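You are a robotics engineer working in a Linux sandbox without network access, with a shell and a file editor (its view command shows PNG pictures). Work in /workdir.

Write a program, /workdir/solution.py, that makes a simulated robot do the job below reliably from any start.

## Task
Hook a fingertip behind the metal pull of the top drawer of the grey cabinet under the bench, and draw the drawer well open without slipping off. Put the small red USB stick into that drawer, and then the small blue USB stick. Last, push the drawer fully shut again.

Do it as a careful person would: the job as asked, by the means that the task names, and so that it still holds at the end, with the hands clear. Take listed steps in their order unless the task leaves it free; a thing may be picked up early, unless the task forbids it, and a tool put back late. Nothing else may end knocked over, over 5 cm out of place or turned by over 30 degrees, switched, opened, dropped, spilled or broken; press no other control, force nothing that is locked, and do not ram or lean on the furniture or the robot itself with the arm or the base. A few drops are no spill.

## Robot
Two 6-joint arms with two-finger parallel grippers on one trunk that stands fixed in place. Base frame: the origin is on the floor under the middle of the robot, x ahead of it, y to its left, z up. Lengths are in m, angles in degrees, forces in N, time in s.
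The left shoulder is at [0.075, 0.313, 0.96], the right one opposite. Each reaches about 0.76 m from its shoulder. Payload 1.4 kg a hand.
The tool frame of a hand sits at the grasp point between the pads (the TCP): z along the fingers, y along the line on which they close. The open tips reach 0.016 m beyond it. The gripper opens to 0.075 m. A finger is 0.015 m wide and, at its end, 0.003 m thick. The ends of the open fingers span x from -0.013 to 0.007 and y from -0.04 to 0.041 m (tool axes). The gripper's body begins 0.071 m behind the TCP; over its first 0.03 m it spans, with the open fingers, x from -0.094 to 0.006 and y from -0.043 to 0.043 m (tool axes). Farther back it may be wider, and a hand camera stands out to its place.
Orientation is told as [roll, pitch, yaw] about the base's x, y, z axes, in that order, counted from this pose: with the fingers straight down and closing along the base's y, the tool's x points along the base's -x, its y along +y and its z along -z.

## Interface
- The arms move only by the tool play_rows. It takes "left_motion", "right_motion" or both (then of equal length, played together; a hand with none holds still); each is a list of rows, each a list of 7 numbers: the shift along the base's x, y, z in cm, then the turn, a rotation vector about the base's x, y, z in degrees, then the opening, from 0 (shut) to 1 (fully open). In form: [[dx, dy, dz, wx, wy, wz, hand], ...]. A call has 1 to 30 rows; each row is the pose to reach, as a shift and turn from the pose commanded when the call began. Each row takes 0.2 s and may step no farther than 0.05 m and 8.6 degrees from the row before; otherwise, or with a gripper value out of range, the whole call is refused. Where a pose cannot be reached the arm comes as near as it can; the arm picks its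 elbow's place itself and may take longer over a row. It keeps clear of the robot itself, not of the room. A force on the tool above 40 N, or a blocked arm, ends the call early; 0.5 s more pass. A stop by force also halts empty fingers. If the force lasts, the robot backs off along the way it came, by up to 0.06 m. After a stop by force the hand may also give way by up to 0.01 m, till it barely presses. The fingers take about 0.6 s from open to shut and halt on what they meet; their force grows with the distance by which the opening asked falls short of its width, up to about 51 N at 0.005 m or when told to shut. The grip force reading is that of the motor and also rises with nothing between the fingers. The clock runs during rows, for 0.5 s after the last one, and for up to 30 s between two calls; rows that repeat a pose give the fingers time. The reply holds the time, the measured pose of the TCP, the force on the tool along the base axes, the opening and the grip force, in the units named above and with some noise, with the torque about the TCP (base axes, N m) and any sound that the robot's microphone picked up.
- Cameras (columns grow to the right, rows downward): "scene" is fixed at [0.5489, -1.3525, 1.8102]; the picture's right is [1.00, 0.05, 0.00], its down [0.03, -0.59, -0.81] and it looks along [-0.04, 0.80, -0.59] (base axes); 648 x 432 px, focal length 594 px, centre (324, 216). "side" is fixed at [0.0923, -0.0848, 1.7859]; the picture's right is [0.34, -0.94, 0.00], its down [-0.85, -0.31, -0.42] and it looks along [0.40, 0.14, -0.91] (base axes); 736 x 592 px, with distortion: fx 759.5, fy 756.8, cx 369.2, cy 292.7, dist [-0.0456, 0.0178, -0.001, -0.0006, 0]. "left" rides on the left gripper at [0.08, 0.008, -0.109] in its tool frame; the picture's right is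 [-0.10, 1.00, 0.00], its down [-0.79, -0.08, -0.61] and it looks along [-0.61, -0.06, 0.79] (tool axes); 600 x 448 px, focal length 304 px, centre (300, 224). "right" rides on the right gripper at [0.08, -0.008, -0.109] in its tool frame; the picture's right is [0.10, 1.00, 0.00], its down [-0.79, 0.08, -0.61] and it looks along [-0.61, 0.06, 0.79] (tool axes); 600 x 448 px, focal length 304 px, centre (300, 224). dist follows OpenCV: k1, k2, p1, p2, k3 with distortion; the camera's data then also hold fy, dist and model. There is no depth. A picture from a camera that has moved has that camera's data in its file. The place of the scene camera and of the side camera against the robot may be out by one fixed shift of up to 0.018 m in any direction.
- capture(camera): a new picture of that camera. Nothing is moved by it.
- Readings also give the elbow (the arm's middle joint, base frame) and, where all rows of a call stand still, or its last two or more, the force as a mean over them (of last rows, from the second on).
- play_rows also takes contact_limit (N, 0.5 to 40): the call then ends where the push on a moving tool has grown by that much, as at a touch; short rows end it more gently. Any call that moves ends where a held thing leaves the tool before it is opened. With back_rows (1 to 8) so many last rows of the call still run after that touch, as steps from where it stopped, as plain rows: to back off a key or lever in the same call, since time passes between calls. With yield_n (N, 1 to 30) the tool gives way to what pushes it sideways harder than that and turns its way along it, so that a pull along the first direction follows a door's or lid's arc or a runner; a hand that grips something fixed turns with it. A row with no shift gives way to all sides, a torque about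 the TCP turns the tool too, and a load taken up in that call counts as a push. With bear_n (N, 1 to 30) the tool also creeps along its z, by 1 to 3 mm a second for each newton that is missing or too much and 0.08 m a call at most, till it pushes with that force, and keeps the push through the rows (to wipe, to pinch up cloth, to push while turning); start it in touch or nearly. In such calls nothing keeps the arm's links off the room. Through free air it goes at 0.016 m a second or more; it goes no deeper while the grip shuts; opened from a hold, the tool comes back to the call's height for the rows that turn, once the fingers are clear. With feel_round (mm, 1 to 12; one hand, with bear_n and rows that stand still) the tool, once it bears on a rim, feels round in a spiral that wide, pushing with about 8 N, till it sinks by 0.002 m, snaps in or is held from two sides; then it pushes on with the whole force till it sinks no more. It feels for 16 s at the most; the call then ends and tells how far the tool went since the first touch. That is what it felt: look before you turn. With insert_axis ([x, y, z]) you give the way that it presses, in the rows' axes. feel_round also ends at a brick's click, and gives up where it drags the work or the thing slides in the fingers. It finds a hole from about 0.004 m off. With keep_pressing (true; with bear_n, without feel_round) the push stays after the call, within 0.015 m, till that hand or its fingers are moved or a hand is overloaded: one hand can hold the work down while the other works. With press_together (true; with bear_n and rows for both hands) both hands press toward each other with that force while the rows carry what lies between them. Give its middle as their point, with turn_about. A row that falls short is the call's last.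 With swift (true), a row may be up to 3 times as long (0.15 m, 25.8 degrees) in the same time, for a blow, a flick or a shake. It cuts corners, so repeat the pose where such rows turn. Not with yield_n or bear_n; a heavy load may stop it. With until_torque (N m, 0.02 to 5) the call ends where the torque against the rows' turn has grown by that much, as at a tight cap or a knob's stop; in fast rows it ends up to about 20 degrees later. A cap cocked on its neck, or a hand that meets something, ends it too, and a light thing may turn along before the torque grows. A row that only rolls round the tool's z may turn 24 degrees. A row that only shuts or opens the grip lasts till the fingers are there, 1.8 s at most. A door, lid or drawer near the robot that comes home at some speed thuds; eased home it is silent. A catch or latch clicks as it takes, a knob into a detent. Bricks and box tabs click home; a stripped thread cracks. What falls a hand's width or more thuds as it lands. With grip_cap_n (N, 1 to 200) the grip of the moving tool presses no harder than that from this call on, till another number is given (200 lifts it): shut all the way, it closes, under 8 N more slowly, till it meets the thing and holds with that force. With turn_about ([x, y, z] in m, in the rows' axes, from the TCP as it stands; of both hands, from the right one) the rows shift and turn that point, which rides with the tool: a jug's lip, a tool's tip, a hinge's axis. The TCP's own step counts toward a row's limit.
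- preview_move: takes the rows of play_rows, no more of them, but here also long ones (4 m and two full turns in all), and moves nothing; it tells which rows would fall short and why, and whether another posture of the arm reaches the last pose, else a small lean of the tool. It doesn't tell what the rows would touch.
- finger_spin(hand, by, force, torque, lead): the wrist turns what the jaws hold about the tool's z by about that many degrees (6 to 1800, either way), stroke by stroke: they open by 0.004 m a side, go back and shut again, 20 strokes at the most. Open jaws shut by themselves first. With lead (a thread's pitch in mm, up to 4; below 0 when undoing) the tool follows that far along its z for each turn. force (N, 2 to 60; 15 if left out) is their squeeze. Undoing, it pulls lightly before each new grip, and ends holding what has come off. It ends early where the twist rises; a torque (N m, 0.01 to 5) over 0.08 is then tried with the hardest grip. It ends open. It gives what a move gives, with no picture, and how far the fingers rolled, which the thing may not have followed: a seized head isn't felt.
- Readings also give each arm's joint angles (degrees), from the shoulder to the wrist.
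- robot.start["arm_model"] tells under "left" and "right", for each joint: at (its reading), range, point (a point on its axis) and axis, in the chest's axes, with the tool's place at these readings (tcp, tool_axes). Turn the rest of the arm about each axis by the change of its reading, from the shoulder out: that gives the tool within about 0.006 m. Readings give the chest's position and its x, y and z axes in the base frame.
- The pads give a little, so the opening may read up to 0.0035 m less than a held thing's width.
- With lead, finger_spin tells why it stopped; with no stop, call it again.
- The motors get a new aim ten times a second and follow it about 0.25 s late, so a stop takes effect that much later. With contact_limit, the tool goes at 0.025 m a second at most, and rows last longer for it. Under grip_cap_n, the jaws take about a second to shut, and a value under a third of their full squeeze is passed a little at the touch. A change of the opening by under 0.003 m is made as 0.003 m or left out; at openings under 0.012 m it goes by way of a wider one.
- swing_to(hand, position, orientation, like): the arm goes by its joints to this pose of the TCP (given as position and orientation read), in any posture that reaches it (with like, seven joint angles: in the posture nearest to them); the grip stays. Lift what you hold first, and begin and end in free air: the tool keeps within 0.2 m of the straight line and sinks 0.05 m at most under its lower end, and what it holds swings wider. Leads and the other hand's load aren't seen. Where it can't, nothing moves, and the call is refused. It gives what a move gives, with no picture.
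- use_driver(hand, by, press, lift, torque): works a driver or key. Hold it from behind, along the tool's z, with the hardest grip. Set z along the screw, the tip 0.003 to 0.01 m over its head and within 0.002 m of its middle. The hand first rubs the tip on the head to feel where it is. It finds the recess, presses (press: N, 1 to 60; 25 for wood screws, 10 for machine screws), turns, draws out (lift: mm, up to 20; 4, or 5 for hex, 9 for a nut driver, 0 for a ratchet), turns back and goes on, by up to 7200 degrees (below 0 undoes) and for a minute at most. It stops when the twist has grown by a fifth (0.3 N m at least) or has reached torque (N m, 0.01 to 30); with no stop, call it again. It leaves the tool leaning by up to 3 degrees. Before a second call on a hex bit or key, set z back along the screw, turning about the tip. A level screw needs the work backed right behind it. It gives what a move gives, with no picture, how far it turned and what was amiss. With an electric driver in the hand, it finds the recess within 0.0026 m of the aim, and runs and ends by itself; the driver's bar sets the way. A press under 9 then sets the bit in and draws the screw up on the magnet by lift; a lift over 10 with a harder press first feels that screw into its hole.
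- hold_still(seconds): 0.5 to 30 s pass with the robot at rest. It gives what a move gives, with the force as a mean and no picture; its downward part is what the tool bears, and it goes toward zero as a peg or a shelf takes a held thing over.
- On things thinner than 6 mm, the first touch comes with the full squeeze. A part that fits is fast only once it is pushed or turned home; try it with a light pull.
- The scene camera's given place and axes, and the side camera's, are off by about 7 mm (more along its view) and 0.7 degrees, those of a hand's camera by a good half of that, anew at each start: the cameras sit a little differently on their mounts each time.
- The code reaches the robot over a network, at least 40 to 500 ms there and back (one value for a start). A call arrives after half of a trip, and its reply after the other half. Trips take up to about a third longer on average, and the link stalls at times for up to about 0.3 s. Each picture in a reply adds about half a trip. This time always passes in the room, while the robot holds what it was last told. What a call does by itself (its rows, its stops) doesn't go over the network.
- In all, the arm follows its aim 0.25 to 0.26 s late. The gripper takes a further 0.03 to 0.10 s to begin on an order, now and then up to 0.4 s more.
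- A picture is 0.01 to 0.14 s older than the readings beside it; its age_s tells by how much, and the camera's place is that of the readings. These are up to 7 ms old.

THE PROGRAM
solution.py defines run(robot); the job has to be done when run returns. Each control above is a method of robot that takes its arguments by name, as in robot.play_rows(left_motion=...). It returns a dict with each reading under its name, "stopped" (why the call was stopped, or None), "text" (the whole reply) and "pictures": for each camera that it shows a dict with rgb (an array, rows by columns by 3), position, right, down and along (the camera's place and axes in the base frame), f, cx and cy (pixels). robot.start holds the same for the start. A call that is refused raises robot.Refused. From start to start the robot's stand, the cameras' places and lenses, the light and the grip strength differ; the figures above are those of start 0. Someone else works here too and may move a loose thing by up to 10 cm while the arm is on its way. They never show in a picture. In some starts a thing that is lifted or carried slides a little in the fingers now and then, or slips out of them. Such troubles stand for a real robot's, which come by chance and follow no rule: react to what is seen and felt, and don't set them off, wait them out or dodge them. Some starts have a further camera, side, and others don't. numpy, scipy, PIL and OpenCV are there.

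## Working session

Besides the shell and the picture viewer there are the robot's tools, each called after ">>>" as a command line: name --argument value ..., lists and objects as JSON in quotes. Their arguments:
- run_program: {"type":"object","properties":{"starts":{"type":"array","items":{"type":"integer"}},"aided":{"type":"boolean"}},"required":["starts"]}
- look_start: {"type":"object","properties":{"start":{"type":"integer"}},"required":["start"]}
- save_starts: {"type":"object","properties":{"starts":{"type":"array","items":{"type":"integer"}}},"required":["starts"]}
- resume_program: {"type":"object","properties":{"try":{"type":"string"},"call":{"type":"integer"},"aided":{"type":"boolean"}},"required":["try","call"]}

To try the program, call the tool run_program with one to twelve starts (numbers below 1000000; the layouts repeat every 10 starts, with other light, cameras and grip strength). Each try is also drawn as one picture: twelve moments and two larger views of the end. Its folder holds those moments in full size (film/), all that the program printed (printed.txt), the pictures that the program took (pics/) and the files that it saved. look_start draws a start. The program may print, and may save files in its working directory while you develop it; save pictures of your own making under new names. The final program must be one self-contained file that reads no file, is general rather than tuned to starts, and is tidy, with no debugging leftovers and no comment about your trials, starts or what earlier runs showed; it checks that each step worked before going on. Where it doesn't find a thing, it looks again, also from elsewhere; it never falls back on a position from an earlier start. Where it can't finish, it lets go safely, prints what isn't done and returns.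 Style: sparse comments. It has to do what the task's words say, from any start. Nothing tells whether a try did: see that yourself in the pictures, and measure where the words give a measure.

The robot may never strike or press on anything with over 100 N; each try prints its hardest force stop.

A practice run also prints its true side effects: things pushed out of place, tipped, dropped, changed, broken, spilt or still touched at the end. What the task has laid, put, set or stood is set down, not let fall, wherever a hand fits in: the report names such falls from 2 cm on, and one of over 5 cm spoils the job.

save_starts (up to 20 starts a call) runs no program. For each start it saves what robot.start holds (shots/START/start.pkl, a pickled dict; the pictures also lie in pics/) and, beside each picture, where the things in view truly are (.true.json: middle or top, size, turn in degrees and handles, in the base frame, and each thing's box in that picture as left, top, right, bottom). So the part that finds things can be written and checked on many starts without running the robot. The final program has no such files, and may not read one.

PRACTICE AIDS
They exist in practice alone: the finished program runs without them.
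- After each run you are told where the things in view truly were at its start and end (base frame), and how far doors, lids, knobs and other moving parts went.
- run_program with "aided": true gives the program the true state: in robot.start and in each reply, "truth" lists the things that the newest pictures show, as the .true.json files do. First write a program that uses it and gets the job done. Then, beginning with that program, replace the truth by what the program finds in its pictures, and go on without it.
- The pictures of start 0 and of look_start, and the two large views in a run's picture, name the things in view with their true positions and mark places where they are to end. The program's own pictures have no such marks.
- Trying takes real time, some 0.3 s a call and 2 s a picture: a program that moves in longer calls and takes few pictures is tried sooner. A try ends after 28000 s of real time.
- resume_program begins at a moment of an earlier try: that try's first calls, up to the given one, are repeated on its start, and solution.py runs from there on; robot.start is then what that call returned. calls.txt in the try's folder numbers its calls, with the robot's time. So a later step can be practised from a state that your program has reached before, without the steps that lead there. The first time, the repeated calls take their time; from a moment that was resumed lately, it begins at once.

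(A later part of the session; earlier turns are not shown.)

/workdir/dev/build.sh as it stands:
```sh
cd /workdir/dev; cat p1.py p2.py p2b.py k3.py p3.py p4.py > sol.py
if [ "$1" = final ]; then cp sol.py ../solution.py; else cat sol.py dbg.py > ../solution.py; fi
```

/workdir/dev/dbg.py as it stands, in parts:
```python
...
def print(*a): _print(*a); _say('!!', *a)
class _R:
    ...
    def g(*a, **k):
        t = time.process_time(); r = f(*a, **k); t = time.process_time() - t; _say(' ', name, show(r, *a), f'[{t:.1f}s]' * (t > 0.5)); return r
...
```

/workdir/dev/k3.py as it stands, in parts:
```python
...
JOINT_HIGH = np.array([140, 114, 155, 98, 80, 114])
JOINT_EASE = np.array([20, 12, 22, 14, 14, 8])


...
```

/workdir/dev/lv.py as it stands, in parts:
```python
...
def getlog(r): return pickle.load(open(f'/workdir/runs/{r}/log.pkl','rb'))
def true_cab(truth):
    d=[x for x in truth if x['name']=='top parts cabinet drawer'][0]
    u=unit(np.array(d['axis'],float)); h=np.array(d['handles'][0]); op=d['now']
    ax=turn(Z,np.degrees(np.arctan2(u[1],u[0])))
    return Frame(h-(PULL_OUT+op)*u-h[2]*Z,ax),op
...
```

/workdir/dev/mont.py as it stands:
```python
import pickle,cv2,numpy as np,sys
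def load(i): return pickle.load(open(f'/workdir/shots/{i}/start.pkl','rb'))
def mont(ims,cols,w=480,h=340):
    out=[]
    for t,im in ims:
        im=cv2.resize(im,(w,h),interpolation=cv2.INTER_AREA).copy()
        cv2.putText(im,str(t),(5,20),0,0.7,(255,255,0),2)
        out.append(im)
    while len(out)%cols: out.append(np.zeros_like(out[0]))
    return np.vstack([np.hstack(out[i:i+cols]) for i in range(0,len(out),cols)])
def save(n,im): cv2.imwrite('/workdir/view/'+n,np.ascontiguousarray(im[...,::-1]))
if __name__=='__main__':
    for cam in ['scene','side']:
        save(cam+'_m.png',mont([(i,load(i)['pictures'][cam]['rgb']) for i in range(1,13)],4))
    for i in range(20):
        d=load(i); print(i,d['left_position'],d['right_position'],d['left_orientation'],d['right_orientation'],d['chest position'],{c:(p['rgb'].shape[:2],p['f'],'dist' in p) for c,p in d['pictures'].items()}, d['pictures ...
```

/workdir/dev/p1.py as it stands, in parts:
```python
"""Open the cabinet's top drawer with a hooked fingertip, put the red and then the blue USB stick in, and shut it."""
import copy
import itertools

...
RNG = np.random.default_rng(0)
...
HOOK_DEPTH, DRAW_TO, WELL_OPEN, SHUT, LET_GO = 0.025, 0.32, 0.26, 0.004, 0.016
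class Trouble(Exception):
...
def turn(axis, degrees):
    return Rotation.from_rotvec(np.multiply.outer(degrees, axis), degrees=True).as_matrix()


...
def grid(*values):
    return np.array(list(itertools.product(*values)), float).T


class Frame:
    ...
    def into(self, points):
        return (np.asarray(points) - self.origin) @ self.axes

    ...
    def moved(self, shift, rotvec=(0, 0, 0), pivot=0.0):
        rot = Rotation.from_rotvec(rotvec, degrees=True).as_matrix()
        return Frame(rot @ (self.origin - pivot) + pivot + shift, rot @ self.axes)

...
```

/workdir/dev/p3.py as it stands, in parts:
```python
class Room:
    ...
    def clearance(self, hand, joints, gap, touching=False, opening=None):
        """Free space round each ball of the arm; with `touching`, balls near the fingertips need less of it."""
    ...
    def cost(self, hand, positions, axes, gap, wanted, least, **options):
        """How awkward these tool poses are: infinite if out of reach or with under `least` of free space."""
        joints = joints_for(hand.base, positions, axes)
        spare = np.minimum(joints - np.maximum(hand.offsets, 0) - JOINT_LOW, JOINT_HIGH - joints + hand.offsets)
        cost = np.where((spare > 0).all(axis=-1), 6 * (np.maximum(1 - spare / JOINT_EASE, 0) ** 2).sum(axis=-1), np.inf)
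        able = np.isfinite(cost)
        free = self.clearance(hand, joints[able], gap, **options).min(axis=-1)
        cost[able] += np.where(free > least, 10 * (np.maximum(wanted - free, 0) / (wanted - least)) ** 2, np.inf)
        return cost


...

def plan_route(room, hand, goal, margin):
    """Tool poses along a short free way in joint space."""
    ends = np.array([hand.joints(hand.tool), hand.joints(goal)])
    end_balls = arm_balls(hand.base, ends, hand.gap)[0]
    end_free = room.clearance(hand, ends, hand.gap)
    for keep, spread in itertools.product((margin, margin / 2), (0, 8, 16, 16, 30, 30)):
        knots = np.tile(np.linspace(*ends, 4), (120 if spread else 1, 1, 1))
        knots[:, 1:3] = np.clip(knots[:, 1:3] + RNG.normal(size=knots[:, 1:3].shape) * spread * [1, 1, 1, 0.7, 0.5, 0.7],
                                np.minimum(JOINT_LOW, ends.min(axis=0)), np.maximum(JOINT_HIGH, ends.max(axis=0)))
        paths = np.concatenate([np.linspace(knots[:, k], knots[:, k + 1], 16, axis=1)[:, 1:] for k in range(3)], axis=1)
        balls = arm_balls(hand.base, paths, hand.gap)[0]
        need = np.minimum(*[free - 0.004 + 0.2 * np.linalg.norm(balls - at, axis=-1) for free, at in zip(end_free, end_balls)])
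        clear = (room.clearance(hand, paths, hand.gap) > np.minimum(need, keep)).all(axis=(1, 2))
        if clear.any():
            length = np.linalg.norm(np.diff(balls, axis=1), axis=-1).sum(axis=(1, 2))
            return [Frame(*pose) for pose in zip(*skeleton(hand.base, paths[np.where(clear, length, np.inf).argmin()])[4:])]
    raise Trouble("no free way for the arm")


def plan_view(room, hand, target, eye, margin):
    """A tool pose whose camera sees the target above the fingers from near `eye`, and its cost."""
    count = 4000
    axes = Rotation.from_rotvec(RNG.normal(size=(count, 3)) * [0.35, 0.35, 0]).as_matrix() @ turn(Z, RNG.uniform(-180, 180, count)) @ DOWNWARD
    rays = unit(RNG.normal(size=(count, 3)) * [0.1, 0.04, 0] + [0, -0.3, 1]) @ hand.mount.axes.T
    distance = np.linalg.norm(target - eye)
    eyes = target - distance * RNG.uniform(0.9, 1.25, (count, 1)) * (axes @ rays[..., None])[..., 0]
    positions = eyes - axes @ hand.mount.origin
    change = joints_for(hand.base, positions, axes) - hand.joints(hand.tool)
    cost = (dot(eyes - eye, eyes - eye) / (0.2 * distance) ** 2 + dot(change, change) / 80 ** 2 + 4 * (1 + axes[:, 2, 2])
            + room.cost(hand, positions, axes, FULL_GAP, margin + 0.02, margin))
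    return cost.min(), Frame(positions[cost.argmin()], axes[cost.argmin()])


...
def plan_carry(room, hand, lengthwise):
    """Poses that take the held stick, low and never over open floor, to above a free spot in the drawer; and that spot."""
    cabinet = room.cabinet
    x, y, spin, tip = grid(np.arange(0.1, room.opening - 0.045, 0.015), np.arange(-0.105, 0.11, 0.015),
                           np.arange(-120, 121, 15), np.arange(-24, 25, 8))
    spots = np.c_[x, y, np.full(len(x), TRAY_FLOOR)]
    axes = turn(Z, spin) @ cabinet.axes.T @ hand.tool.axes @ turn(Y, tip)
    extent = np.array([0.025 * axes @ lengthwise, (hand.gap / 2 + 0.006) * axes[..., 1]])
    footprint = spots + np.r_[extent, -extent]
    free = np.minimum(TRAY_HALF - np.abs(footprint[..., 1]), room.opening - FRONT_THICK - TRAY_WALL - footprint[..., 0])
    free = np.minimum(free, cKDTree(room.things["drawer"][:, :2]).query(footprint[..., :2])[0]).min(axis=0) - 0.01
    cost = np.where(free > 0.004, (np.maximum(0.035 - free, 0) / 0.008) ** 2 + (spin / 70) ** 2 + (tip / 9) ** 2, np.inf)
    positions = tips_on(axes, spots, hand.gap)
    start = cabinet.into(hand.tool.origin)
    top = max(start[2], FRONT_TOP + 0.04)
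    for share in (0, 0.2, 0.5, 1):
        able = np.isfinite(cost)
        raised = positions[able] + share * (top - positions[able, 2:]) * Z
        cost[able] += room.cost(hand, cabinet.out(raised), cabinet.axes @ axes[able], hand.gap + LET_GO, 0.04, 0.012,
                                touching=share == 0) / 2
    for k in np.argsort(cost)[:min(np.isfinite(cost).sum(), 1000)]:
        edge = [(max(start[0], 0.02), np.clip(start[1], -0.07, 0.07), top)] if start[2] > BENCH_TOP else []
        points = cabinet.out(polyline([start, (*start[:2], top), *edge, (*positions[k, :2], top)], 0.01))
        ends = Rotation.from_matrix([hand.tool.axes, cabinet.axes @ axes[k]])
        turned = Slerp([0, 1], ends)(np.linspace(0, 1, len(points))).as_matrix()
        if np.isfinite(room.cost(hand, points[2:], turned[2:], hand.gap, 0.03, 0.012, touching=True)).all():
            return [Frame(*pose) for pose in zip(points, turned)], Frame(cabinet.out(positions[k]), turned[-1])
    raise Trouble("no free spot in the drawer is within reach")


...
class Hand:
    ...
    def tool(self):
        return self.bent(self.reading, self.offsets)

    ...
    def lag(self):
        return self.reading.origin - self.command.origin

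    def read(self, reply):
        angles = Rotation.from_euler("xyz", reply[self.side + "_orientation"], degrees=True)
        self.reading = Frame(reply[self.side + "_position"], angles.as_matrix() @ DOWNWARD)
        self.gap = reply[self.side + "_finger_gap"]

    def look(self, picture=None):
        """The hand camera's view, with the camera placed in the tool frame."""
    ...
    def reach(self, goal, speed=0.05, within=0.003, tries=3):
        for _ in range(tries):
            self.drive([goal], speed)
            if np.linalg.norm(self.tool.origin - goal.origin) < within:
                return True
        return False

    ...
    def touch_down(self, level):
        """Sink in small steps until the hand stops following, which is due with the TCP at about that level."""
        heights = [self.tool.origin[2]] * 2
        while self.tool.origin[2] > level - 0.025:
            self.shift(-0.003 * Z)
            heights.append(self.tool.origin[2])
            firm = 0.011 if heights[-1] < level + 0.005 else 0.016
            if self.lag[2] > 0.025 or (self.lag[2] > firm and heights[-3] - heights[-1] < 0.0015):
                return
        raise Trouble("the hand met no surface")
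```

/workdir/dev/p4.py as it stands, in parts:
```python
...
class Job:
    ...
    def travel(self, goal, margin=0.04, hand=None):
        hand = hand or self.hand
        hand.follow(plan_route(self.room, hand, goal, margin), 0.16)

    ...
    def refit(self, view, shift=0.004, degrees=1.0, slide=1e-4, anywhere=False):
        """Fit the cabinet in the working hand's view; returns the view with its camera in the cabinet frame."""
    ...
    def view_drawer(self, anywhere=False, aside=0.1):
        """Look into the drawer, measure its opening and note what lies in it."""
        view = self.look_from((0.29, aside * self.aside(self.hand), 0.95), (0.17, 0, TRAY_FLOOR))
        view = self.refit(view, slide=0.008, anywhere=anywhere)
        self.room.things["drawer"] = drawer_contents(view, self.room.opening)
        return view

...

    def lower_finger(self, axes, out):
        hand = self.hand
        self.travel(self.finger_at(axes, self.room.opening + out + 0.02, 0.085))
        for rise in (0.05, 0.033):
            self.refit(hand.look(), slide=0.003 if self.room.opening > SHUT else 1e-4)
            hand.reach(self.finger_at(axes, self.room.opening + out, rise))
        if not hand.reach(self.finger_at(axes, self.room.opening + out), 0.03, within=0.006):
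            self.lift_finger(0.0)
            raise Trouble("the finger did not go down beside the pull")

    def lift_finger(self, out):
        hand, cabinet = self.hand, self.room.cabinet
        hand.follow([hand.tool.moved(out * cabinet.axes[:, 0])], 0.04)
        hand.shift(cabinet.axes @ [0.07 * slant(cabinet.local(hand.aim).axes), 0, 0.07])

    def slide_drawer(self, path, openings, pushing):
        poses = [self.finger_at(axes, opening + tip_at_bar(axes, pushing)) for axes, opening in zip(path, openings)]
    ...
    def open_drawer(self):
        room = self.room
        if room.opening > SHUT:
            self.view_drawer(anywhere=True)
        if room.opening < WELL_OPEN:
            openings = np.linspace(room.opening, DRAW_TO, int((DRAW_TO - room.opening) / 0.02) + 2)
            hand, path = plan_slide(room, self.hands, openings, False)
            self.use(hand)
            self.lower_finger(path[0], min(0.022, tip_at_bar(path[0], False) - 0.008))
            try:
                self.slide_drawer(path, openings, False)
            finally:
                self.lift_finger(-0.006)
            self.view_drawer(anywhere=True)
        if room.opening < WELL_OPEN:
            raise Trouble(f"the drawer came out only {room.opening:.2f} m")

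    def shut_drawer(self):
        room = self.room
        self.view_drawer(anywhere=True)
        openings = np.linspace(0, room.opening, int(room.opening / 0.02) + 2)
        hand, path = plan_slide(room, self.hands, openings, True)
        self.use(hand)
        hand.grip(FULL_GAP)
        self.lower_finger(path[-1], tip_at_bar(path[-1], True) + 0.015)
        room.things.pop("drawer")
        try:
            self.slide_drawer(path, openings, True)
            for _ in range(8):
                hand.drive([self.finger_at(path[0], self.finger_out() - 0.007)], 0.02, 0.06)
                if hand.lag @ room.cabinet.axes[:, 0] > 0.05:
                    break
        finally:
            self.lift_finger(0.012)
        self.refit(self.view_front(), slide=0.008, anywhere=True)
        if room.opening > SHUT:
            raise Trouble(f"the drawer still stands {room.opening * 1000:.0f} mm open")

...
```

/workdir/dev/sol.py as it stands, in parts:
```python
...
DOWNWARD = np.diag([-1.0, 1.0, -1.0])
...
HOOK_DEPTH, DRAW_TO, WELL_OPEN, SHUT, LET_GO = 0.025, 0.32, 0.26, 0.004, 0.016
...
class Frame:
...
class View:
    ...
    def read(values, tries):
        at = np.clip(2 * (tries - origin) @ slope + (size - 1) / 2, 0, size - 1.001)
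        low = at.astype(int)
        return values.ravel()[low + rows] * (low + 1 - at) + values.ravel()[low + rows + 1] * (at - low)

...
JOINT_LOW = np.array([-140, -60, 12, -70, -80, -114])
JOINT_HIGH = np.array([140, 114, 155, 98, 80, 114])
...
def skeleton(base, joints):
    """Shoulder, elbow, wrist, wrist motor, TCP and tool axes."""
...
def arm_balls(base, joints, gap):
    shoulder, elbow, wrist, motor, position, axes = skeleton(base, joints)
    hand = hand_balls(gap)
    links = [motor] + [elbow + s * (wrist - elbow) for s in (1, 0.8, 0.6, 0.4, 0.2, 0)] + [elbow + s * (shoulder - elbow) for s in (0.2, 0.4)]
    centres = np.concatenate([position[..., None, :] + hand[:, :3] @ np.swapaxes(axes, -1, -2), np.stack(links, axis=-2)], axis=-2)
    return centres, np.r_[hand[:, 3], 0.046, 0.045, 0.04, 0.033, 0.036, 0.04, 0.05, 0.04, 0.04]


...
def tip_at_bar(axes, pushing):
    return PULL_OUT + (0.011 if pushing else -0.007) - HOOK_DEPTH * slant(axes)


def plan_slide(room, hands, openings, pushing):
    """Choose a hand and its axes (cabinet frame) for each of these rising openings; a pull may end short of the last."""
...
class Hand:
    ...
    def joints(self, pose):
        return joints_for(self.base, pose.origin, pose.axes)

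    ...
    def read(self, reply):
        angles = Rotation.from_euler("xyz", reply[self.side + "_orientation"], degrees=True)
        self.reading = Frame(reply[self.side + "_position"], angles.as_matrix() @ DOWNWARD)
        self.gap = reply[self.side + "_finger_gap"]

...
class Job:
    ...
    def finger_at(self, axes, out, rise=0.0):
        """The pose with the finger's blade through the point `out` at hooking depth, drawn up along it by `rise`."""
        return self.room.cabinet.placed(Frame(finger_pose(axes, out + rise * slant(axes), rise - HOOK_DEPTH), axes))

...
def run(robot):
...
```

```bash
cd /workdir && grep "arm stopped" runs/014_start1/trace.txt; grep -n "stopped" runs/014_start1/calls.txt | cut -c1-400; sed -n 88,92p runs/014_start1/calls.txt | cut -c1-300; tail -2 runs/014_start1/calls.txt | cut -c1-200; grep -B8 "no free way" runs/014_start2/trace.txt | head -12 | cut -c1-200; cd dev; cat t11.py | head -20; cat > lj.py <<'E'
from lv import *
import sol
class FakeRobot:
    Refused=RuntimeError
    def __init__(s,start): s.start=start
def job_at(run,k):
    L=getlog(run); e=L[k]; i=int(run.split('start')[1])%10
    job=Job(FakeRobot(pickle.load(open(f'/workdir/shots/{i}/start.pkl','rb'))))
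    job.room.cabinet=Frame(*e['cab']); job.room.opening=e['opening']; job.room.things=dict(e['things'])
    for h in job.hands:
        h.read(e['read']); h.command=h.reading; h.offsets=e['off'][h.side]
        if h.side==e['cam']: job.hand=h
    return job,e
def eul(R): return Rotation.from_matrix(R @ DOWNWARD).as_euler('yxz', degrees=True).round()
E
cat > d2.py <<'E'
from lj import *
job,e=job_at('014_start0',21); room=job.room
for drop in (0,1):
    if drop: room.things={}
    op=np.linspace(0,room.opening,17)
    try:
        h,path=plan_slide(room,job.hands,op,True); job.hand=h
        for a,o in list(zip(path,op))[::3]: print(h.side,eul(a),h.joints(job.finger_at(a,o+tip_at_bar(a,True))).round())
    except Trouble as t: print(t)
op=np.linspace(0,DRAW_TO,18); room.opening=0
h,path=plan_slide(room,job.hands,op,False); job.hand=h
for a,o in list(zip(path,op))[::3]: print(h.side,eul(a),h.joints(job.finger_at(a,o+tip_at_bar(a,False))).round())
E
python d2.py
```

```text
!! Trouble: the left arm stopped: stopped in row 3 (left hand): the force on the tool passed its limit at 40 N (the readings are from after the stop); the commanded pose is now the measured one
88 169.4 s play_rows
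89 170.8 s play_rows
90 171.9 s play_rows
91 174.8 s play_rows
92 176.9 s play_rows
131 251.6 s capture
132 257.9 s play_rows
  play 20 r slide_/drive p[169 11 534.] lag[-19 -4 1.][-1.1 0.3 -0.6 -0.6 -3.9 -1 ] F[-4 -3 -2.] g75 
  play 21 r slide_/drive p[227 11 535.] lag[-16 -4 -1.][-1.1 0.1 0.3 -1.3 -2.7 -1.4] F[-4 1 0.] g75 
  play 22 r slide_/drive p[300 12 540.] lag[-15 -4 3.][-1 -0.5 0.7 -0.3 -2.7 -1.3] F[-4 1 1.] g75 
  play 23 r slide_/drive p[393 20 553.] lag[-18 -5 5.][-1 -1.2 1 1.1 -3.7 -0.4] F[-4 -1 3.] g75 
  play 24 r open_d/lift_ p[389 20 551.] lag[ 2 1 -2.][ 0.3 0.3 -0.2 -0.3 -0.1 0.5] F[ 2 -1 -1.] g75 
  play 25 r open_d/lift_ p[377 23 617.] lag[-1 3 -6.][ 0.2 0.7 0.3 -0.7 -0.6 0.5] F[ 3 -3 -4.] g75 
  plan_view left 2.3 eye[0.326 0.056 0.941] 
  plan_view right 0.7 eye[0.284 0.076 0.922] 
!! Trouble: no free way for the arm
--
  fit_cabinet d[ 1. -0. -3.] [ 0.2 -0.1 -0.3] op0.2627 q0.38 e46 
  fit_cabinet d[ 0. -0. -2.] [ 0.2 -0.  -0.2] op0.2834 q0.41 e56 
from lv import *
import sol
class Rb: pass
def setup(i):
    rb=Rb(); rb.start=pickle.load(open(f'/workdir/shots/{i}/start.pkl','rb')); job=Job(rb)
    p,h=[((0.615,0.049),225),((0.58,0.085),225),((0.438,-0.156),135)][i%10%3]
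    ax=turn(Z,h); job.room.cabinet=Frame(np.r_[p,0]-PULL_OUT*ax[:,0],ax); return job
def best():
    b=min(DBG,key=lambda d:d[0]); DBG.clear(); return b
if __name__=='__main__':
  for i in range(3):
    job=setup(i); room=job.room; c0=room.cabinet
    for push in (False,True):
        for d in (0,.02,.035):
            room.cabinet=c0.moved(d*unit((c0.origin-job.hands[0].base)*[1,1,0]))
            try: plan_slide(room,job.hands,np.arange(0,.33,.02),push)
            except Trouble: pass
            b=best(); print(i,push,d,round(b[0],1),*b[1:]) if d==0 or i==0 else 0
    room.cabinet=c0; room.opening=.32
    for y in(-.05,-.15):
neither hand can follow the drawer's pull
left [-44.  29.  90.] [-33. 105.  34.  -9.  11.  29.]
left [-36.  15.  90.] [-37.  99.  36.   7.   8.  15.]
left [-35.  10.  90.] [-43.  97.  38.  10.   7.   7.]
left [-35.  10.  90.] [-49.  97.  36.  12.  11.   2.]
left [-39.  10.  90.] [-56.  98.  37.   8.  15.  -3.]
left [-40.   4.  90.] [-61.  99.  34.   9.  13. -10.]
left [-45.  30.  90.] [-31. 107.  31. -10.  10.  31.]
left [-40.  20.  90.] [-36. 100.  38.  -1.   9.  20.]
left [-35.  10.  90.] [-40.  97.  37.  10.   6.   9.]
left [-35.  10.  90.] [-47.  97.  37.  11.   9.   4.]
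left [-35.  10.  90.] [-53.  98.  34.  14.  13.  -1.]
left [-40.   9.  90.] [-59.  99.  35.   8.  16.  -6.]
```

```bash
cd /workdir/dev && python - <<'E'
s=open('p3.py').read()
a=s.index('def plan_route'); b=s.index('def plan_view')
s=s[:a]+'''def plan_route(room, hand, goal, margin):
    """Tool poses along a short free way in joint space, found by bending the straight one at random."""
    ends = np.array([hand.joints(hand.tool), hand.joints(goal)])
    end_balls = arm_balls(hand.base, ends, hand.gap)[0]
    end_free = room.clearance(hand, ends, hand.gap)
    limits = np.minimum(JOINT_LOW + 4, ends.min(axis=0)), np.maximum(JOINT_HIGH - 4, ends.max(axis=0))
    for share in (1, 1, 0.5, 0.5, 0.3):
        best = np.linspace(*ends, 5)
        for spread in (0, 20, 12, 12, 8, 8, 5, 5, 3, 3, 2, 2):
            noise = RNG.normal(size=(80 if spread else 1, 5, 6))
            noise = (noise + noise[:, :1]) * np.outer([0, 1, 1, 1, 0], [1, 1, 1, 0.8, 0.6, 1])
            knots = np.clip(best + np.linspace(0, spread, len(noise))[:, None, None] * noise, *limits)
            paths = np.concatenate([np.linspace(knots[:, k], knots[:, k + 1], 13, axis=1)[:, 1:] for k in range(4)], axis=1)
            balls = arm_balls(hand.base, paths, hand.gap)[0]
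            need = np.minimum(*[free - 0.004 + 0.2 * share * np.linalg.norm(balls - at, axis=-1)
                                for free, at in zip(end_free, end_balls)])
            lack = np.maximum(np.minimum(need, margin * share) - room.clearance(hand, paths, hand.gap), 0).max(axis=2).sum(axis=1)
            k = np.argmin(np.linalg.norm(np.diff(balls, axis=1), axis=-1).mean(axis=2).sum(axis=1) + 10 * lack + 0.05 * (lack > 0))
            best = knots[k]
            if lack[k] == 0 and spread < 8:
                return [Frame(*pose) for pose in zip(*skeleton(hand.base, paths[k])[4:])]
    raise Trouble("no free way for the arm")


'''+s[b:]
open('p3.py','w').write(s)
E
sh build.sh; cat > d3.py <<'E'
from lj import *
import time
job,e=job_at('014_start2',23); room=job.room; room.things={}
op=np.linspace(0,room.opening,17)
h,path=plan_slide(room,job.hands,op,True); job.hand=h
for a,o in list(zip(path,op))[::4]: print(h.side,eul(a),h.joints(job.finger_at(a,o+tip_at_bar(a,True))).round())
goal=job.finger_at(path[-1],room.opening+tip_at_bar(path[-1],True)+0.035,0.085)
print(h.joints(h.tool).round(),h.joints(goal).round(),room.clearance(h,h.joints(goal),h.gap).min())
for i in range(6):
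    t=time.time()
    try:
        P=plan_route(room,h,goal,0.04); p=np.array([x.origin for x in P]); q=np.array([h.joints(x) for x in P])
        print(np.linalg.norm(np.diff(p,axis=0),axis=1).sum().round(2),room.clearance(h,q,h.gap).min().round(3),round(time.time()-t,1))
    except Trouble as x: print(x)
E
python d3.py
```

```text
right [  0. -24. -90.] [ 37.  87.  64.  26. -23.  -9.]
right [  0. -10. -90.] [ 44.  83.  67.  30. -10.  -1.]
right [  0. -10. -90.] [ 55.  84.  64.  34. -10.  10.]
right [  0.  -5. -90.] [64. 85. 59. 38. -5. 18.]
right [  5.  14. -90.] [67. 87. 51. 41. 14. 21.]
[ 56.  47.  65.  79. -10.  16.] [68. 72. 61. 46. 14. 23.] -0.00048057317733764607
0.53 -0.0 0.2
0.59 -0.0 0.2
0.42 -0.0 0.2
0.54 -0.0 0.2
0.58 -0.0 0.2
0.37 -0.0 0.2
```

```bash
cd /workdir/dev && cat > d4.py <<'E'
from lj import *
for run in ('014_start0','014_start1','014_start2'):
    L=getlog(run)
    ks=[k for k,e in enumerate(L) if 'sight' in e['who'] and 'sight' not in L[k+1]['who']]
    for k in ks:
        job,e=job_at(run,k); room=job.room; h=job.hand; h.gap=0.017
        h.reading=h.reading.moved(0.015*Z)
        way,spot=plan_carry(room,h,X)
        print(run,h.side,'grasp',h.joints(h.tool).round(),'spot',room.cabinet.into(spot.origin),eul(spot.axes),h.joints(spot).round(), 'tilt change',np.degrees(np.arccos((h.tool.axes.T@Z)@(spot.axes.T@Z)-1e-9)).round())
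E
python d4.py
```

```text
014_start0 left grasp [-16.  72.  21.  61.  19. -51.] spot [ 0.16  -0.065  0.533] [-22.  -8. -23.] [-32.  91.  46.  20.  -4. -11.] tilt change 8.0
014_start0 left grasp [ -8.  64.  35.  71.  12. -51.] spot [ 0.121 -0.09   0.532] [-31.   0.  45.] [-35.  96.  34.  44.  30. -77.] tilt change 16.0
014_start1 left grasp [-19.  70.  28.  78.  14. 107.] spot [ 0.161 -0.074  0.532] [  7.  -0. -96.] [-39. 101.  24.  59.   6.  56.] tilt change 8.0
014_start1 left grasp [  1.  63.  38.  79.  -0. -45.] spot [ 0.162 -0.003  0.533] [-16.  -0. -13.] [-34. 101.  20.  43.   5. -20.] tilt change 16.0
014_start2 right grasp [12. 63. 37. 74. -8. 57.] spot [ 0.161 -0.043  0.532] [-10.   0.  30.] [38. 84. 62. 23. -1.  8.] tilt change 0.0
014_start2 right grasp [  29.   75.   21.   73.  -23. -107.] spot [0.148 0.074 0.533] [ 17.  -4. 105.] [ 49.  82.  82.  22. -16. -54.] tilt change 8.0
```

```bash
cd /workdir/dev && python - <<'E'
s=open('p3.py').read()
s=s.replace('''        cost = np.where((spare > 0).all(axis=-1), 6 * (np.maximum(1 - spare / JOINT_EASE, 0) ** 2).sum(axis=-1), np.inf)
''','''        cost = np.where((spare > 0).all(axis=-1), np.maximum(1 - spare / JOINT_EASE, 0) ** 2 @ JOINT_STRAIN, np.inf)
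''')
s=s.replace('''        self.gap = reply[self.side + "_finger_gap"]
''','''        self.gap, self.force = reply[self.side + "_finger_gap"], np.linalg.norm(reply[self.side + "_wrist_force"])
''')
s=s.replace('''            if self.lag[2] > 0.025 or (self.lag[2] > firm and heights[-3] - heights[-1] < 0.0015):
''','''            if self.force > 24 or self.lag[2] > 0.025 or (self.lag[2] > firm and heights[-3] - heights[-1] < 0.0015):
''')
open('p3.py','w').write(s)
s=open('k3.py').read()
s=s.replace('''JOINT_EASE = np.array([20, 12, 22, 14, 14, 8])
''','''JOINT_EASE = np.array([20, 12, 33, 14, 14, 8])
JOINT_STRAIN = np.array([6, 6, 12, 6, 6, 6])
''')
open('k3.py','w').write(s)
s=open('p4.py').read()
a=s.index('    def lower_finger'); b=s.index('    def lift_finger')
s=s[:a]+'''    def lower_finger(self, axes, out):
        hand = self.hand
        if self.room.opening > SHUT:
            self.travel(self.finger_at(axes, self.room.opening + out, 0.05))
            hand.reach(self.finger_at(axes, self.room.opening + out, 0.035))
        else:
            self.travel(self.finger_at(axes, out + 0.02, 0.085))
            for rise in (0.05, 0.033):
                with contextlib.suppress(Trouble):
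                    self.refit(hand.look())
                hand.reach(self.finger_at(axes, out, rise))
        if not hand.reach(self.finger_at(axes, self.room.opening + out), 0.03, within=0.006):
            self.lift_finger(0.0)
            raise Trouble("the finger did not go down beside the pull")

'''+s[b:]
s=s.replace('''        self.view_drawer(anywhere=True)
        openings = np.linspace(0, room.opening''','''        self.view_drawer(anywhere=True)
        room.things.clear()
        openings = np.linspace(0, room.opening''')
s=s.replace('''        room.things.pop("drawer")
''','')
s=s.replace('''        if room.opening < WELL_OPEN:
            openings''','''        if room.opening < WELL_OPEN:
            room.things.clear()
            openings''')
open('p4.py','w').write(s)
s=open('p1.py').read()
s=s.replace('import copy\n','import contextlib\nimport copy\n')
open('p1.py','w').write(s)
E
sh build.sh; python d4.py; python d2.py
```

```text
014_start0 left grasp [-16.  72.  21.  61.  19. -51.] spot [ 0.16  -0.065  0.533] [-22.  -8. -23.] [-32.  91.  46.  20.  -4. -11.] tilt change 8.0
014_start0 left grasp [ -8.  64.  35.  71.  12. -51.] spot [ 0.121 -0.09   0.532] [-31.   0.  45.] [-35.  96.  34.  44.  30. -77.] tilt change 16.0
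014_start1 left grasp [-19.  70.  28.  78.  14. 107.] spot [ 0.163 -0.075  0.533] [  15.   -0. -126.] [-44.  94.  43.  45.  15.  82.] tilt change 0.0
014_start1 left grasp [  1.  63.  38.  79.  -0. -45.] spot [ 0.162 -0.003  0.533] [-16.  -0. -13.] [-34. 101.  20.  43.   5. -20.] tilt change 16.0
014_start2 right grasp [12. 63. 37. 74. -8. 57.] spot [ 0.161 -0.043  0.532] [-10.   0.  30.] [38. 84. 62. 23. -1.  8.] tilt change 0.0
014_start2 right grasp [  29.   75.   21.   73.  -23. -107.] spot [0.148 0.074 0.533] [ 17.  -4. 105.] [ 49.  82.  82.  22. -16. -54.] tilt change 8.0
neither hand can follow the drawer's pull
left [-54.  20.  97.] [-32. 105.  39. -19.   7.  19.]
left [-41.  11.  90.] [-36.  97.  43.  -2.   3.  14.]
left [-40.  10.  90.] [-43.  95.  45.  -1.   6.   8.]
left [-40.  10.  90.] [-49.  96.  44.   1.  11.   3.]
left [-44.  10.  90.] [-56.  97.  43.  -3.  15.  -2.]
left [-45.   0.  90.] [-60.  96.  43.  -3.  11. -11.]
left [-50.  29.  90.] [-30. 107.  35. -17.   6.  31.]
left [-50.  15. 100.] [-36. 101.  42. -13.  11.  11.]
left [-45.   5. 100.] [-40.  96.  45.  -6.   8.  -0.]
left [-45.   5. 100.] [-47.  96.  46.  -5.  12.  -5.]
left [-46.   5. 100.] [-54.  97.  44.  -4.  17. -10.]
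left [-50.   4. 100.] [-60.  99.  41.  -6.  21. -14.]
```

```bash
cd /workdir/dev && python - <<'E'
s=open('p3.py').read()
s=s.replace('''    x, y, spin, tip = grid(np.arange(0.1, room.opening - 0.045, 0.015), np.arange(-0.105, 0.11, 0.015),
                           np.arange(-120, 121, 15), np.arange(-24, 25, 8))
''','''    x, y, spin, tip, bank = grid(np.arange(0.1, room.opening - 0.045, 0.015), np.arange(-0.105, 0.11, 0.015),
                                 np.arange(-120, 121, 15), np.arange(-24, 25, 8), (-12, 0, 12))
''')
s=s.replace("hand.tool.axes @ turn(Y, tip)\n","hand.tool.axes @ turn(Y, tip) @ turn(X, bank)\n")
s=s.replace('''    cost = np.where(free > 0.004, (np.maximum(0.035 - free, 0) / 0.008) ** 2 + (spin / 70) ** 2 + (tip / 9) ** 2, np.inf)
''','''    style = (spin / 70) ** 2 + (tip / 9) ** 2 + (bank / 12) ** 2 + (axes[:, 2, 1] / 0.2) ** 2
    cost = np.where(free > 0.004, (np.maximum(0.035 - free, 0) / 0.008) ** 2 + style, np.inf)
''')
open('p3.py','w').write(s)
E
sh build.sh; time python d4.py
```

```text
014_start0 left grasp [-16.  72.  21.  61.  19. -51.] spot [ 0.163 -0.079  0.533] [-22.   3. -18.] [-36.  90.  48.  22.   9. -15.] tilt change 14.0
014_start0 left grasp [ -8.  64.  35.  71.  12. -51.] spot [ 0.117 -0.093  0.534] [-15.  12. -42.] [-33.  92.  43.  28.   8.  13.] tilt change 12.0
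014_start1 left grasp [-19.  70.  28.  78.  14. 107.] spot [ 0.163 -0.075  0.533] [  15.   -0. -126.] [-44.  94.  43.  45.  15.  82.] tilt change 0.0
014_start1 left grasp [  1.  63.  38.  79.  -0. -45.] spot [ 0.161 -0.018  0.534] [ -8.  12. -72.] [-38.  97.  31.  39.   5.  35.] tilt change 14.0
014_start2 right grasp [12. 63. 37. 74. -8. 57.] spot [ 0.161 -0.043  0.532] [-10.   0.  30.] [38. 84. 62. 23. -1.  8.] tilt change 0.0
014_start2 right grasp [  29.   75.   21.   73.  -23. -107.] spot [0.148 0.074 0.533] [ 17.  -4. 105.] [ 49.  82.  82.  22. -16. -54.] tilt change 8.0
real	0m2.901s
user	0m2.678s
sys	0m0.216s
```

>>> run_program --starts '[2,3,4,5,6,7,8,9]' --aided true

```text
start 2: the program ran to its end; ended at 279 s after 132 calls; force stops 0; side effects: none; picture: runs/015_start2/film.png
truly, at the start (base frame, m): top parts cabinet drawer middle [0.566, -0.283, 0.536], slid to 0.0 (shut 0.0, open 0.375); usb stick middle [0.541, -0.188, 0.744], turned -135.0 degrees; usb stick middle [0.612, -0.117, 0.744], turned -135.0 degrees; coin cell middle [0.503, -0.532, 0.752], turned -135.0 degrees; screwdriver middle [0.633, -0.442, 0.751], turned -133.0 degrees; wide supply plug middle [0.694, -0.375, 0.745], turned -150.0 degrees; spare motherboard middle [0.559, -0.604, 0.76], turned -135.0 degrees; processor middle [0.59, -0.626, 0.753], turned -135.0 degrees
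truly, at the end (base frame, m): top parts cabinet drawer middle [0.566, -0.283, 0.536], slid to -0.0 (shut 0.0, open 0.375); usb stick middle [0.622, -0.258, 0.52], turned -72.0 degrees; usb stick middle [0.536, -0.341, 0.52], turned -178.0 degrees; coin cell middle [0.503, -0.532, 0.752], turned -135.0 degrees; screwdriver middle [0.633, -0.442, 0.751], turned -133.0 degrees; solid state drive middle [0.258, -0.782, 0.743], turned -130.0 degrees
truly, parts that move: top parts cabinet drawer slides from 0 (shut) to 375 (open) mm: 0 at the start, 0 to 318.2 on the way, -0 at the end; second parts cabinet drawer slides from 0 (shut) to 375 (open) mm: 0 at the start, 0 to 0 on the way, 0 at the end; third parts cabinet drawer slides from 0 (shut) to 375 (open) mm: 0 at the start, 0 to 0 on the way, 0 at the end; fourth parts cabinet drawer slides from 0 (shut) to 375 (open) mm: 0 at the start, 0 to 0 on the way, 0 at the end; fifth parts cabinet drawer slides from 0 (shut) to 375 (open) mm: 0 at the start, 0 to 0 on the way, 0 at the end
Done: find the cabinet
Done: open the top drawer
Done: put the red stick in
Done: put the blue stick in
sound 122 heard click
Done: shut the drawer

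start 3: the program ran to its end; ended at 243 s after 121 calls; force stops 0; side effects: none; picture: runs/015_start3/film.png
truly, at the start (base frame, m): top parts cabinet drawer middle [0.743, 0.177, 0.536], slid to 0.0 (shut 0.0, open 0.375); usb stick middle [0.647, 0.152, 0.744], turned -45.0 degrees; usb stick middle [0.577, 0.223, 0.744], turned -45.0 degrees
truly, at the end (base frame, m): top parts cabinet drawer middle [0.743, 0.177, 0.536], slid to -0.0 (shut 0.0, open 0.375); usb stick middle [0.709, 0.23, 0.52], turned -122.0 degrees; usb stick middle [0.726, 0.284, 0.52], turned -130.0 degrees
truly, parts that move: top parts cabinet drawer slides from 0 (shut) to 375 (open) mm: 0 at the start, 0 to 310.7 on the way, -0 at the end; second parts cabinet drawer slides from 0 (shut) to 375 (open) mm: 0 at the start, 0 to 0 on the way, 0 at the end; third parts cabinet drawer slides from 0 (shut) to 375 (open) mm: 0 at the start, 0 to 0 on the way, 0 at the end; fourth parts cabinet drawer slides from 0 (shut) to 375 (open) mm: 0 at the start, 0 to 0 on the way, 0 at the end; fifth parts cabinet drawer slides from 0 (shut) to 375 (open) mm: 0 at the start, 0 to 0 on the way, 0 at the end
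Done: find the cabinet
Done: open the top drawer
Done: put the red stick in
Done: put the blue stick in
sound 111 heard click
Done: shut the drawer

start 4: the program ran to its end; ended at 258 s after 119 calls; force stops 0; side effects: none; picture: runs/015_start4/film.png
truly, at the start (base frame, m): top parts cabinet drawer middle [0.707, 0.212, 0.536], slid to 0.0 (shut 0.0, open 0.375); usb stick middle [0.612, 0.188, 0.744], turned -45.0 degrees; usb stick middle [0.541, 0.258, 0.744], turned -45.0 degrees
truly, at the end (base frame, m): top parts cabinet drawer middle [0.707, 0.212, 0.536], slid to -0.0 (shut 0.0, open 0.375); usb stick middle [0.657, 0.285, 0.52], turned -5.0 degrees; usb stick middle [0.706, 0.236, 0.52], turned -106.0 degrees
truly, parts that move: top parts cabinet drawer slides from 0 (shut) to 375 (open) mm: 0 at the start, 0 to 314.6 on the way, -0 at the end; second parts cabinet drawer slides from 0 (shut) to 375 (open) mm: 0 at the start, 0 to 0 on the way, 0 at the end; third parts cabinet drawer slides from 0 (shut) to 375 (open) mm: 0 at the start, 0 to 0 on the way, 0 at the end; fourth parts cabinet drawer slides from 0 (shut) to 375 (open) mm: 0 at the start, 0 to 0 on the way, 0 at the end; fifth parts cabinet drawer slides from 0 (shut) to 375 (open) mm: 0 at the start, 0 to 0 on the way, 0 at the end
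Done: find the cabinet
Done: open the top drawer
Done: put the red stick in
Done: put the blue stick in
sound 109 heard click
Done: shut the drawer

start 5: the program ran to its end; ended at 275 s after 124 calls; force stops 0; side effects: none; picture: runs/015_start5/film.png
truly, at the start (base frame, m): top parts cabinet drawer middle [0.566, -0.283, 0.536], slid to 0.0 (shut 0.0, open 0.375); usb stick middle [0.541, -0.188, 0.744], turned -135.0 degrees; usb stick middle [0.612, -0.117, 0.744], turned -135.0 degrees; screwdriver middle [0.633, -0.442, 0.751], turned -133.0 degrees; coin cell middle [0.503, -0.532, 0.752], turned -135.0 degrees; wide supply plug middle [0.694, -0.375, 0.745], turned -150.0 degrees; spare motherboard middle [0.559, -0.604, 0.76], turned -135.0 degrees; supply tester middle [0.799, -0.276, 0.751], turned -131.0 degrees
truly, at the end (base frame, m): top parts cabinet drawer middle [0.566, -0.283, 0.536], slid to -0.0 (shut 0.0, open 0.375); usb stick middle [0.613, -0.256, 0.52], turned -60.0 degrees; usb stick middle [0.55, -0.363, 0.52], turned 150.0 degrees; coin cell middle [0.503, -0.532, 0.752], turned -135.0 degrees; screwdriver middle [0.633, -0.442, 0.751], turned -133.0 degrees
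truly, parts that move: top parts cabinet drawer slides from 0 (shut) to 375 (open) mm: 0 at the start, 0 to 308.5 on the way, -0 at the end; second parts cabinet drawer slides from 0 (shut) to 375 (open) mm: 0 at the start, 0 to 0 on the way, 0 at the end; third parts cabinet drawer slides from 0 (shut) to 375 (open) mm: 0 at the start, 0 to 0 on the way, 0 at the end; fourth parts cabinet drawer slides from 0 (shut) to 375 (open) mm: 0 at the start, 0 to 0 on the way, 0 at the end; fifth parts cabinet drawer slides from 0 (shut) to 375 (open) mm: 0 at the start, 0 to 0 on the way, 0 at the end
Done: find the cabinet
Done: open the top drawer
Done: put the red stick in
Done: put the blue stick in
sound 114 heard click
Done: shut the drawer

start 6: the program ran to its end; ended at 256 s after 121 calls; force stops 0; side effects: none; picture: runs/015_start6/film.png
truly, at the start (base frame, m): top parts cabinet drawer middle [0.743, 0.177, 0.536], slid to 0.0 (shut 0.0, open 0.375); usb stick middle [0.647, 0.152, 0.744], turned -45.0 degrees; usb stick middle [0.577, 0.223, 0.744], turned -45.0 degrees
truly, at the end (base frame, m): top parts cabinet drawer middle [0.743, 0.177, 0.536], slid to -0.0 (shut 0.0, open 0.375); usb stick middle [0.723, 0.284, 0.52], turned -131.0 degrees
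truly, parts that move: top parts cabinet drawer slides from 0 (shut) to 375 (open) mm: 0 at the start, 0 to 310.2 on the way, -0 at the end; second parts cabinet drawer slides from 0 (shut) to 375 (open) mm: 0 at the start, 0 to 0 on the way, 0 at the end; third parts cabinet drawer slides from 0 (shut) to 375 (open) mm: 0 at the start, 0 to 0 on the way, 0 at the end; fourth parts cabinet drawer slides from 0 (shut) to 375 (open) mm: 0 at the start, 0 to 0 on the way, 0 at the end; fifth parts cabinet drawer slides from 0 (shut) to 375 (open) mm: 0 at the start, 0 to 0 on the way, 0 at the end
Done: find the cabinet
Done: open the top drawer
Done: put the red stick in
Done: put the blue stick in
sound 111 heard click
Done: shut the drawer

start 7: the program ran to its end; ended at 274 s after 122 calls; force stops 0; side effects: none; picture: runs/015_start7/film.png
truly, at the start (base frame, m): top parts cabinet drawer middle [0.707, 0.213, 0.536], slid to 0.0 (shut 0.0, open 0.375); usb stick middle [0.612, 0.188, 0.744], turned -45.0 degrees; usb stick middle [0.541, 0.259, 0.744], turned -45.0 degrees; supply tester middle [0.7, 0.446, 0.751], turned -41.0 degrees
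truly, at the end (base frame, m): top parts cabinet drawer middle [0.707, 0.213, 0.536], slid to -0.0 (shut 0.0, open 0.375)
truly, parts that move: top parts cabinet drawer slides from 0 (shut) to 375 (open) mm: 0 at the start, 0 to 311.7 on the way, -0 at the end; second parts cabinet drawer slides from 0 (shut) to 375 (open) mm: 0 at the start, 0 to 0 on the way, 0 at the end; third parts cabinet drawer slides from 0 (shut) to 375 (open) mm: 0 at the start, 0 to 0 on the way, 0 at the end; fourth parts cabinet drawer slides from 0 (shut) to 375 (open) mm: 0 at the start, 0 to 0 on the way, 0 at the end; fifth parts cabinet drawer slides from 0 (shut) to 375 (open) mm: 0 at the start, 0 to 0 on the way, 0 at the end
Done: find the cabinet
Done: open the top drawer
Done: put the red stick in
Done: put the blue stick in
sound 112 heard click
Done: shut the drawer

start 8: the program ran to its end; ended at 321 s after 129 calls; force stops 0; side effects: none; picture: runs/015_start8/film.png
truly, at the start (base frame, m): top parts cabinet drawer middle [0.566, -0.283, 0.536], slid to 0.0 (shut 0.0, open 0.375); usb stick middle [0.541, -0.188, 0.744], turned -135.0 degrees; usb stick middle [0.612, -0.117, 0.744], turned -135.0 degrees; coin cell middle [0.503, -0.532, 0.752], turned -135.0 degrees; solid state drive middle [0.258, -0.782, 0.743], turned -130.0 degrees; memory stick middle [0.396, -0.757, 0.742], turned -135.0 degrees; spare motherboard middle [0.559, -0.604, 0.76], turned -135.0 degrees; processor middle [0.59, -0.626, 0.753], turned -135.0 degrees; thumb screw middle [0.42, -0.839, 0.75], turned 155.0 degrees; processor middle [0.481, -0.792, 0.742], turned -123.0 degrees; screwdriver middle [0.633, -0.442, 0.751], turned -133.0 degrees
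truly, at the end (base frame, m): top parts cabinet drawer middle [0.566, -0.283, 0.536], slid to -0.0 (shut 0.0, open 0.375); usb stick middle [0.54, -0.353, 0.52], turned 149.0 degrees; usb stick middle [0.626, -0.241, 0.52], turned -120.0 degrees; coin cell middle [0.503, -0.532, 0.752], turned -135.0 degrees; screwdriver middle [0.633, -0.442, 0.751], turned -133.0 degrees; solid state drive middle [0.258, -0.782, 0.743], turned -130.0 degrees
truly, parts that move: top parts cabinet drawer slides from 0 (shut) to 375 (open) mm: 0 at the start, 0 to 313.2 on the way, -0 at the end; second parts cabinet drawer slides from 0 (shut) to 375 (open) mm: 0 at the start, 0 to 0 on the way, 0 at the end; third parts cabinet drawer slides from 0 (shut) to 375 (open) mm: 0 at the start, 0 to 0 on the way, 0 at the end; fourth parts cabinet drawer slides from 0 (shut) to 375 (open) mm: 0 at the start, 0 to 0 on the way, 0 at the end; fifth parts cabinet drawer slides from 0 (shut) to 375 (open) mm: 0 at the start, 0 to 0 on the way, 0 at the end
Done: find the cabinet
Done: open the top drawer
Done: put the red stick in
Done: put the blue stick in
sound 119 heard click
Done: shut the drawer

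start 9: the program ran to its end; ended at 271 s after 120 calls; force stops 0; side effects: none; picture: runs/015_start9/film.png
truly, at the start (base frame, m): top parts cabinet drawer middle [0.743, 0.177, 0.536], slid to 0.0 (shut 0.0, open 0.375); usb stick middle [0.647, 0.152, 0.744], turned -45.0 degrees; usb stick middle [0.577, 0.223, 0.744], turned -45.0 degrees; supply tester middle [0.735, 0.41, 0.751], turned -41.0 degrees
truly, at the end (base frame, m): top parts cabinet drawer middle [0.743, 0.177, 0.536], slid to -0.0 (shut 0.0, open 0.375); usb stick middle [0.703, 0.243, 0.52], turned -44.0 degrees; usb stick middle [0.766, 0.176, 0.52], turned -98.0 degrees
truly, parts that move: top parts cabinet drawer slides from 0 (shut) to 375 (open) mm: 0 at the start, 0 to 312.8 on the way, -0 at the end; second parts cabinet drawer slides from 0 (shut) to 375 (open) mm: 0 at the start, 0 to 0 on the way, 0 at the end; third parts cabinet drawer slides from 0 (shut) to 375 (open) mm: 0 at the start, 0 to 0 on the way, 0 at the end; fourth parts cabinet drawer slides from 0 (shut) to 375 (open) mm: 0 at the start, 0 to 0 on the way, 0 at the end; fifth parts cabinet drawer slides from 0 (shut) to 375 (open) mm: 0 at the start, 0 to 0 on the way, 0 at the end
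Done: find the cabinet
Done: open the top drawer
Done: put the red stick in
Done: put the blue stick in
sound 110 heard click
Done: shut the drawer
```

```bash
cd /workdir/dev && cat > sm.py <<'E'
from lv import *
import glob,re
for d in sorted(sum([glob.glob('/workdir/runs/'+a+'*') for a in sys.argv[1:]],[]),key=lambda d:(d.split('_')[0],int(d.split('start')[1].split('_')[0]))):
    r=d.split('/')[-1]; T=open(d+'/trace.txt').read().split('\n'); L=getlog(r)
    P=[]
    for t in T:
        m=re.match(r'\s+play (\d+) (\w) (\S+) p\[(.*?)\] lag\[(.*?)\]\[(.*?)\] F\[(.*?)\] g(\d+)',t)
        if m: P.append((int(m[1]),m[3],*[np.array(m[i].split(),float) for i in (4,5,6,7)],int(m[8])))
    f=max(P,key=lambda p:np.linalg.norm(p[5]))
    free=[p for p in P if 'trave' in p[1] or 'stow' in p[1].split('/')[1] or 'reach' in p[1]]
    l=max(free,key=lambda p:np.linalg.norm(p[3]))
    hist={}; moves=[]
    for e in L:
        if not any(x['name']=='top parts cabinet drawer' for x in e['truth']): pass
        else: c,op=true_cab(e['truth'])
        for x in e['truth']:
            if 'usb' in x['name']:
                k=x.get('id',x.get('colour',x.get('color'))); p=c.into(x['centre'])
                if p[2]>0.7 and not any(np.linalg.norm(p-q)<0.012 for q in hist.setdefault('b',[])): hist['b'].append(p); moves.append((e['n'],(p*1e3).round()[:2].tolist()))
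    q=[(float(a),int(b)) for t in T for a,b in re.findall(r'fit_cabinet.* q(\S+) e(\S+)',t)]
    print(r,'F',round(np.linalg.norm(f[5])),f[0],f[1],'| lag',round(np.linalg.norm(l[3])),l[0],l[1],'| moved',moves[2:],'| gaps',sorted({p[6] for p in P if p[6]<30}),[t[11:60] for t in T if t.startswith('!!') and 'Done' not in t and 'click' not in t], 'last op',re.findall(r'op(\S+)',[t for t in T if 'calibrate' in t][-1]))
E
python sm.py 015; python - <<'E'
import pickle
L=pickle.load(open('/workdir/runs/015_start2/log.pkl','rb'))
print([x for x in L[10]['truth'] if 'usb' in x['name']]); print(L[10]['read']['text'][:1500])
E
```

```text
015_start2 F 26 127 shut_d/drive | lag 11 104 <lambd/stow | moved [(74, [-56.0, -249.0])] | gaps [17] [] last op ['0.0000']
015_start3 F 15 116 shut_d/drive | lag 12 61 <lambd/stow | moved [] | gaps [17] [] last op ['0.0000']
015_start4 F 18 110 shut_d/drive | lag 11 94 <lambd/stow | moved [(35, [-104.0, -156.0])] | gaps [17] [] last op ['0.0000']
015_start5 F 23 119 shut_d/drive | lag 11 30 look_f/trave | moved [] | gaps [17] [] last op ['0.0000']
015_start6 F 15 116 shut_d/drive | lag 14 96 <lambd/stow | moved [] | gaps [17] [] last op ['0.0000']
015_start7 F 15 116 shut_d/drive | lag 13 97 <lambd/stow | moved [(70, [-58.0, -61.0])] | gaps [17] [] last op ['0.0012']
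015_start8 F 21 124 shut_d/drive | lag 11 31 look_f/trave | moved [(37, [-39.0, -112.0])] | gaps [17] [] last op ['0.0000']
015_start9 F 14 94 stow/set_d | lag 14 95 <lambd/stow | moved [] | gaps [17] [] last op ['0.0000']
[{'name': 'usb stick', 'centre': [0.541, -0.188, 0.744], 'size': [0.018, 0.009, 0.053], 'yaw': -135.0, 'tilt': 90, 'foot_top_z': [0.74, 0.749]}, {'name': 'usb stick', 'centre': [0.612, -0.117, 0.744], 'size': [0.018, 0.009, 0.053], 'yaw': -135.0, 'tilt': 90, 'foot_top_z': [0.74, 0.749]}]
time: 77.6
left_position: [0.254, 0.4004, 0.9788]
left_orientation: [-0.1, -1.5, -2.5]
left_wrist_force: [1.6, -0.6, 0.9]
left_moment: [0.01, -0.02, -0.04]
left_finger_gap: 0.0751
left_finger_force: 0.0
left_joint angles: [-23.0, -4.4, 0.0, 108.8, 74.3, 89.3, -25.5]
left_elbow: [0.0599, 0.3, 1.223]
right_position: [0.5448, -0.1892, 0.7755]
right_orientation: [-1.1, -16.1, -47.3]
right_wrist_force: [1.3, 0.9, 0.9]
right_moment: [0.0, 0.04, 0.04]
right_finger_gap: 0.0461
right_finger_force: 0.0
right_joint angles: [13.4, 59.5, 0.0, 61.2, 52.2, 104.6, 60.0]
right_elbow: [0.3009, -0.2421, 1.0939]
right joints allow a turn about the tool's z of: [50.0, -180.0]
chest position: [-0.0001, 0.0001, 0.9601]
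chest axes: [[1.0, 0.0, 0.0], [0.0, 1.0, 0.0], [0.0, 0.0, 1.0]]
```

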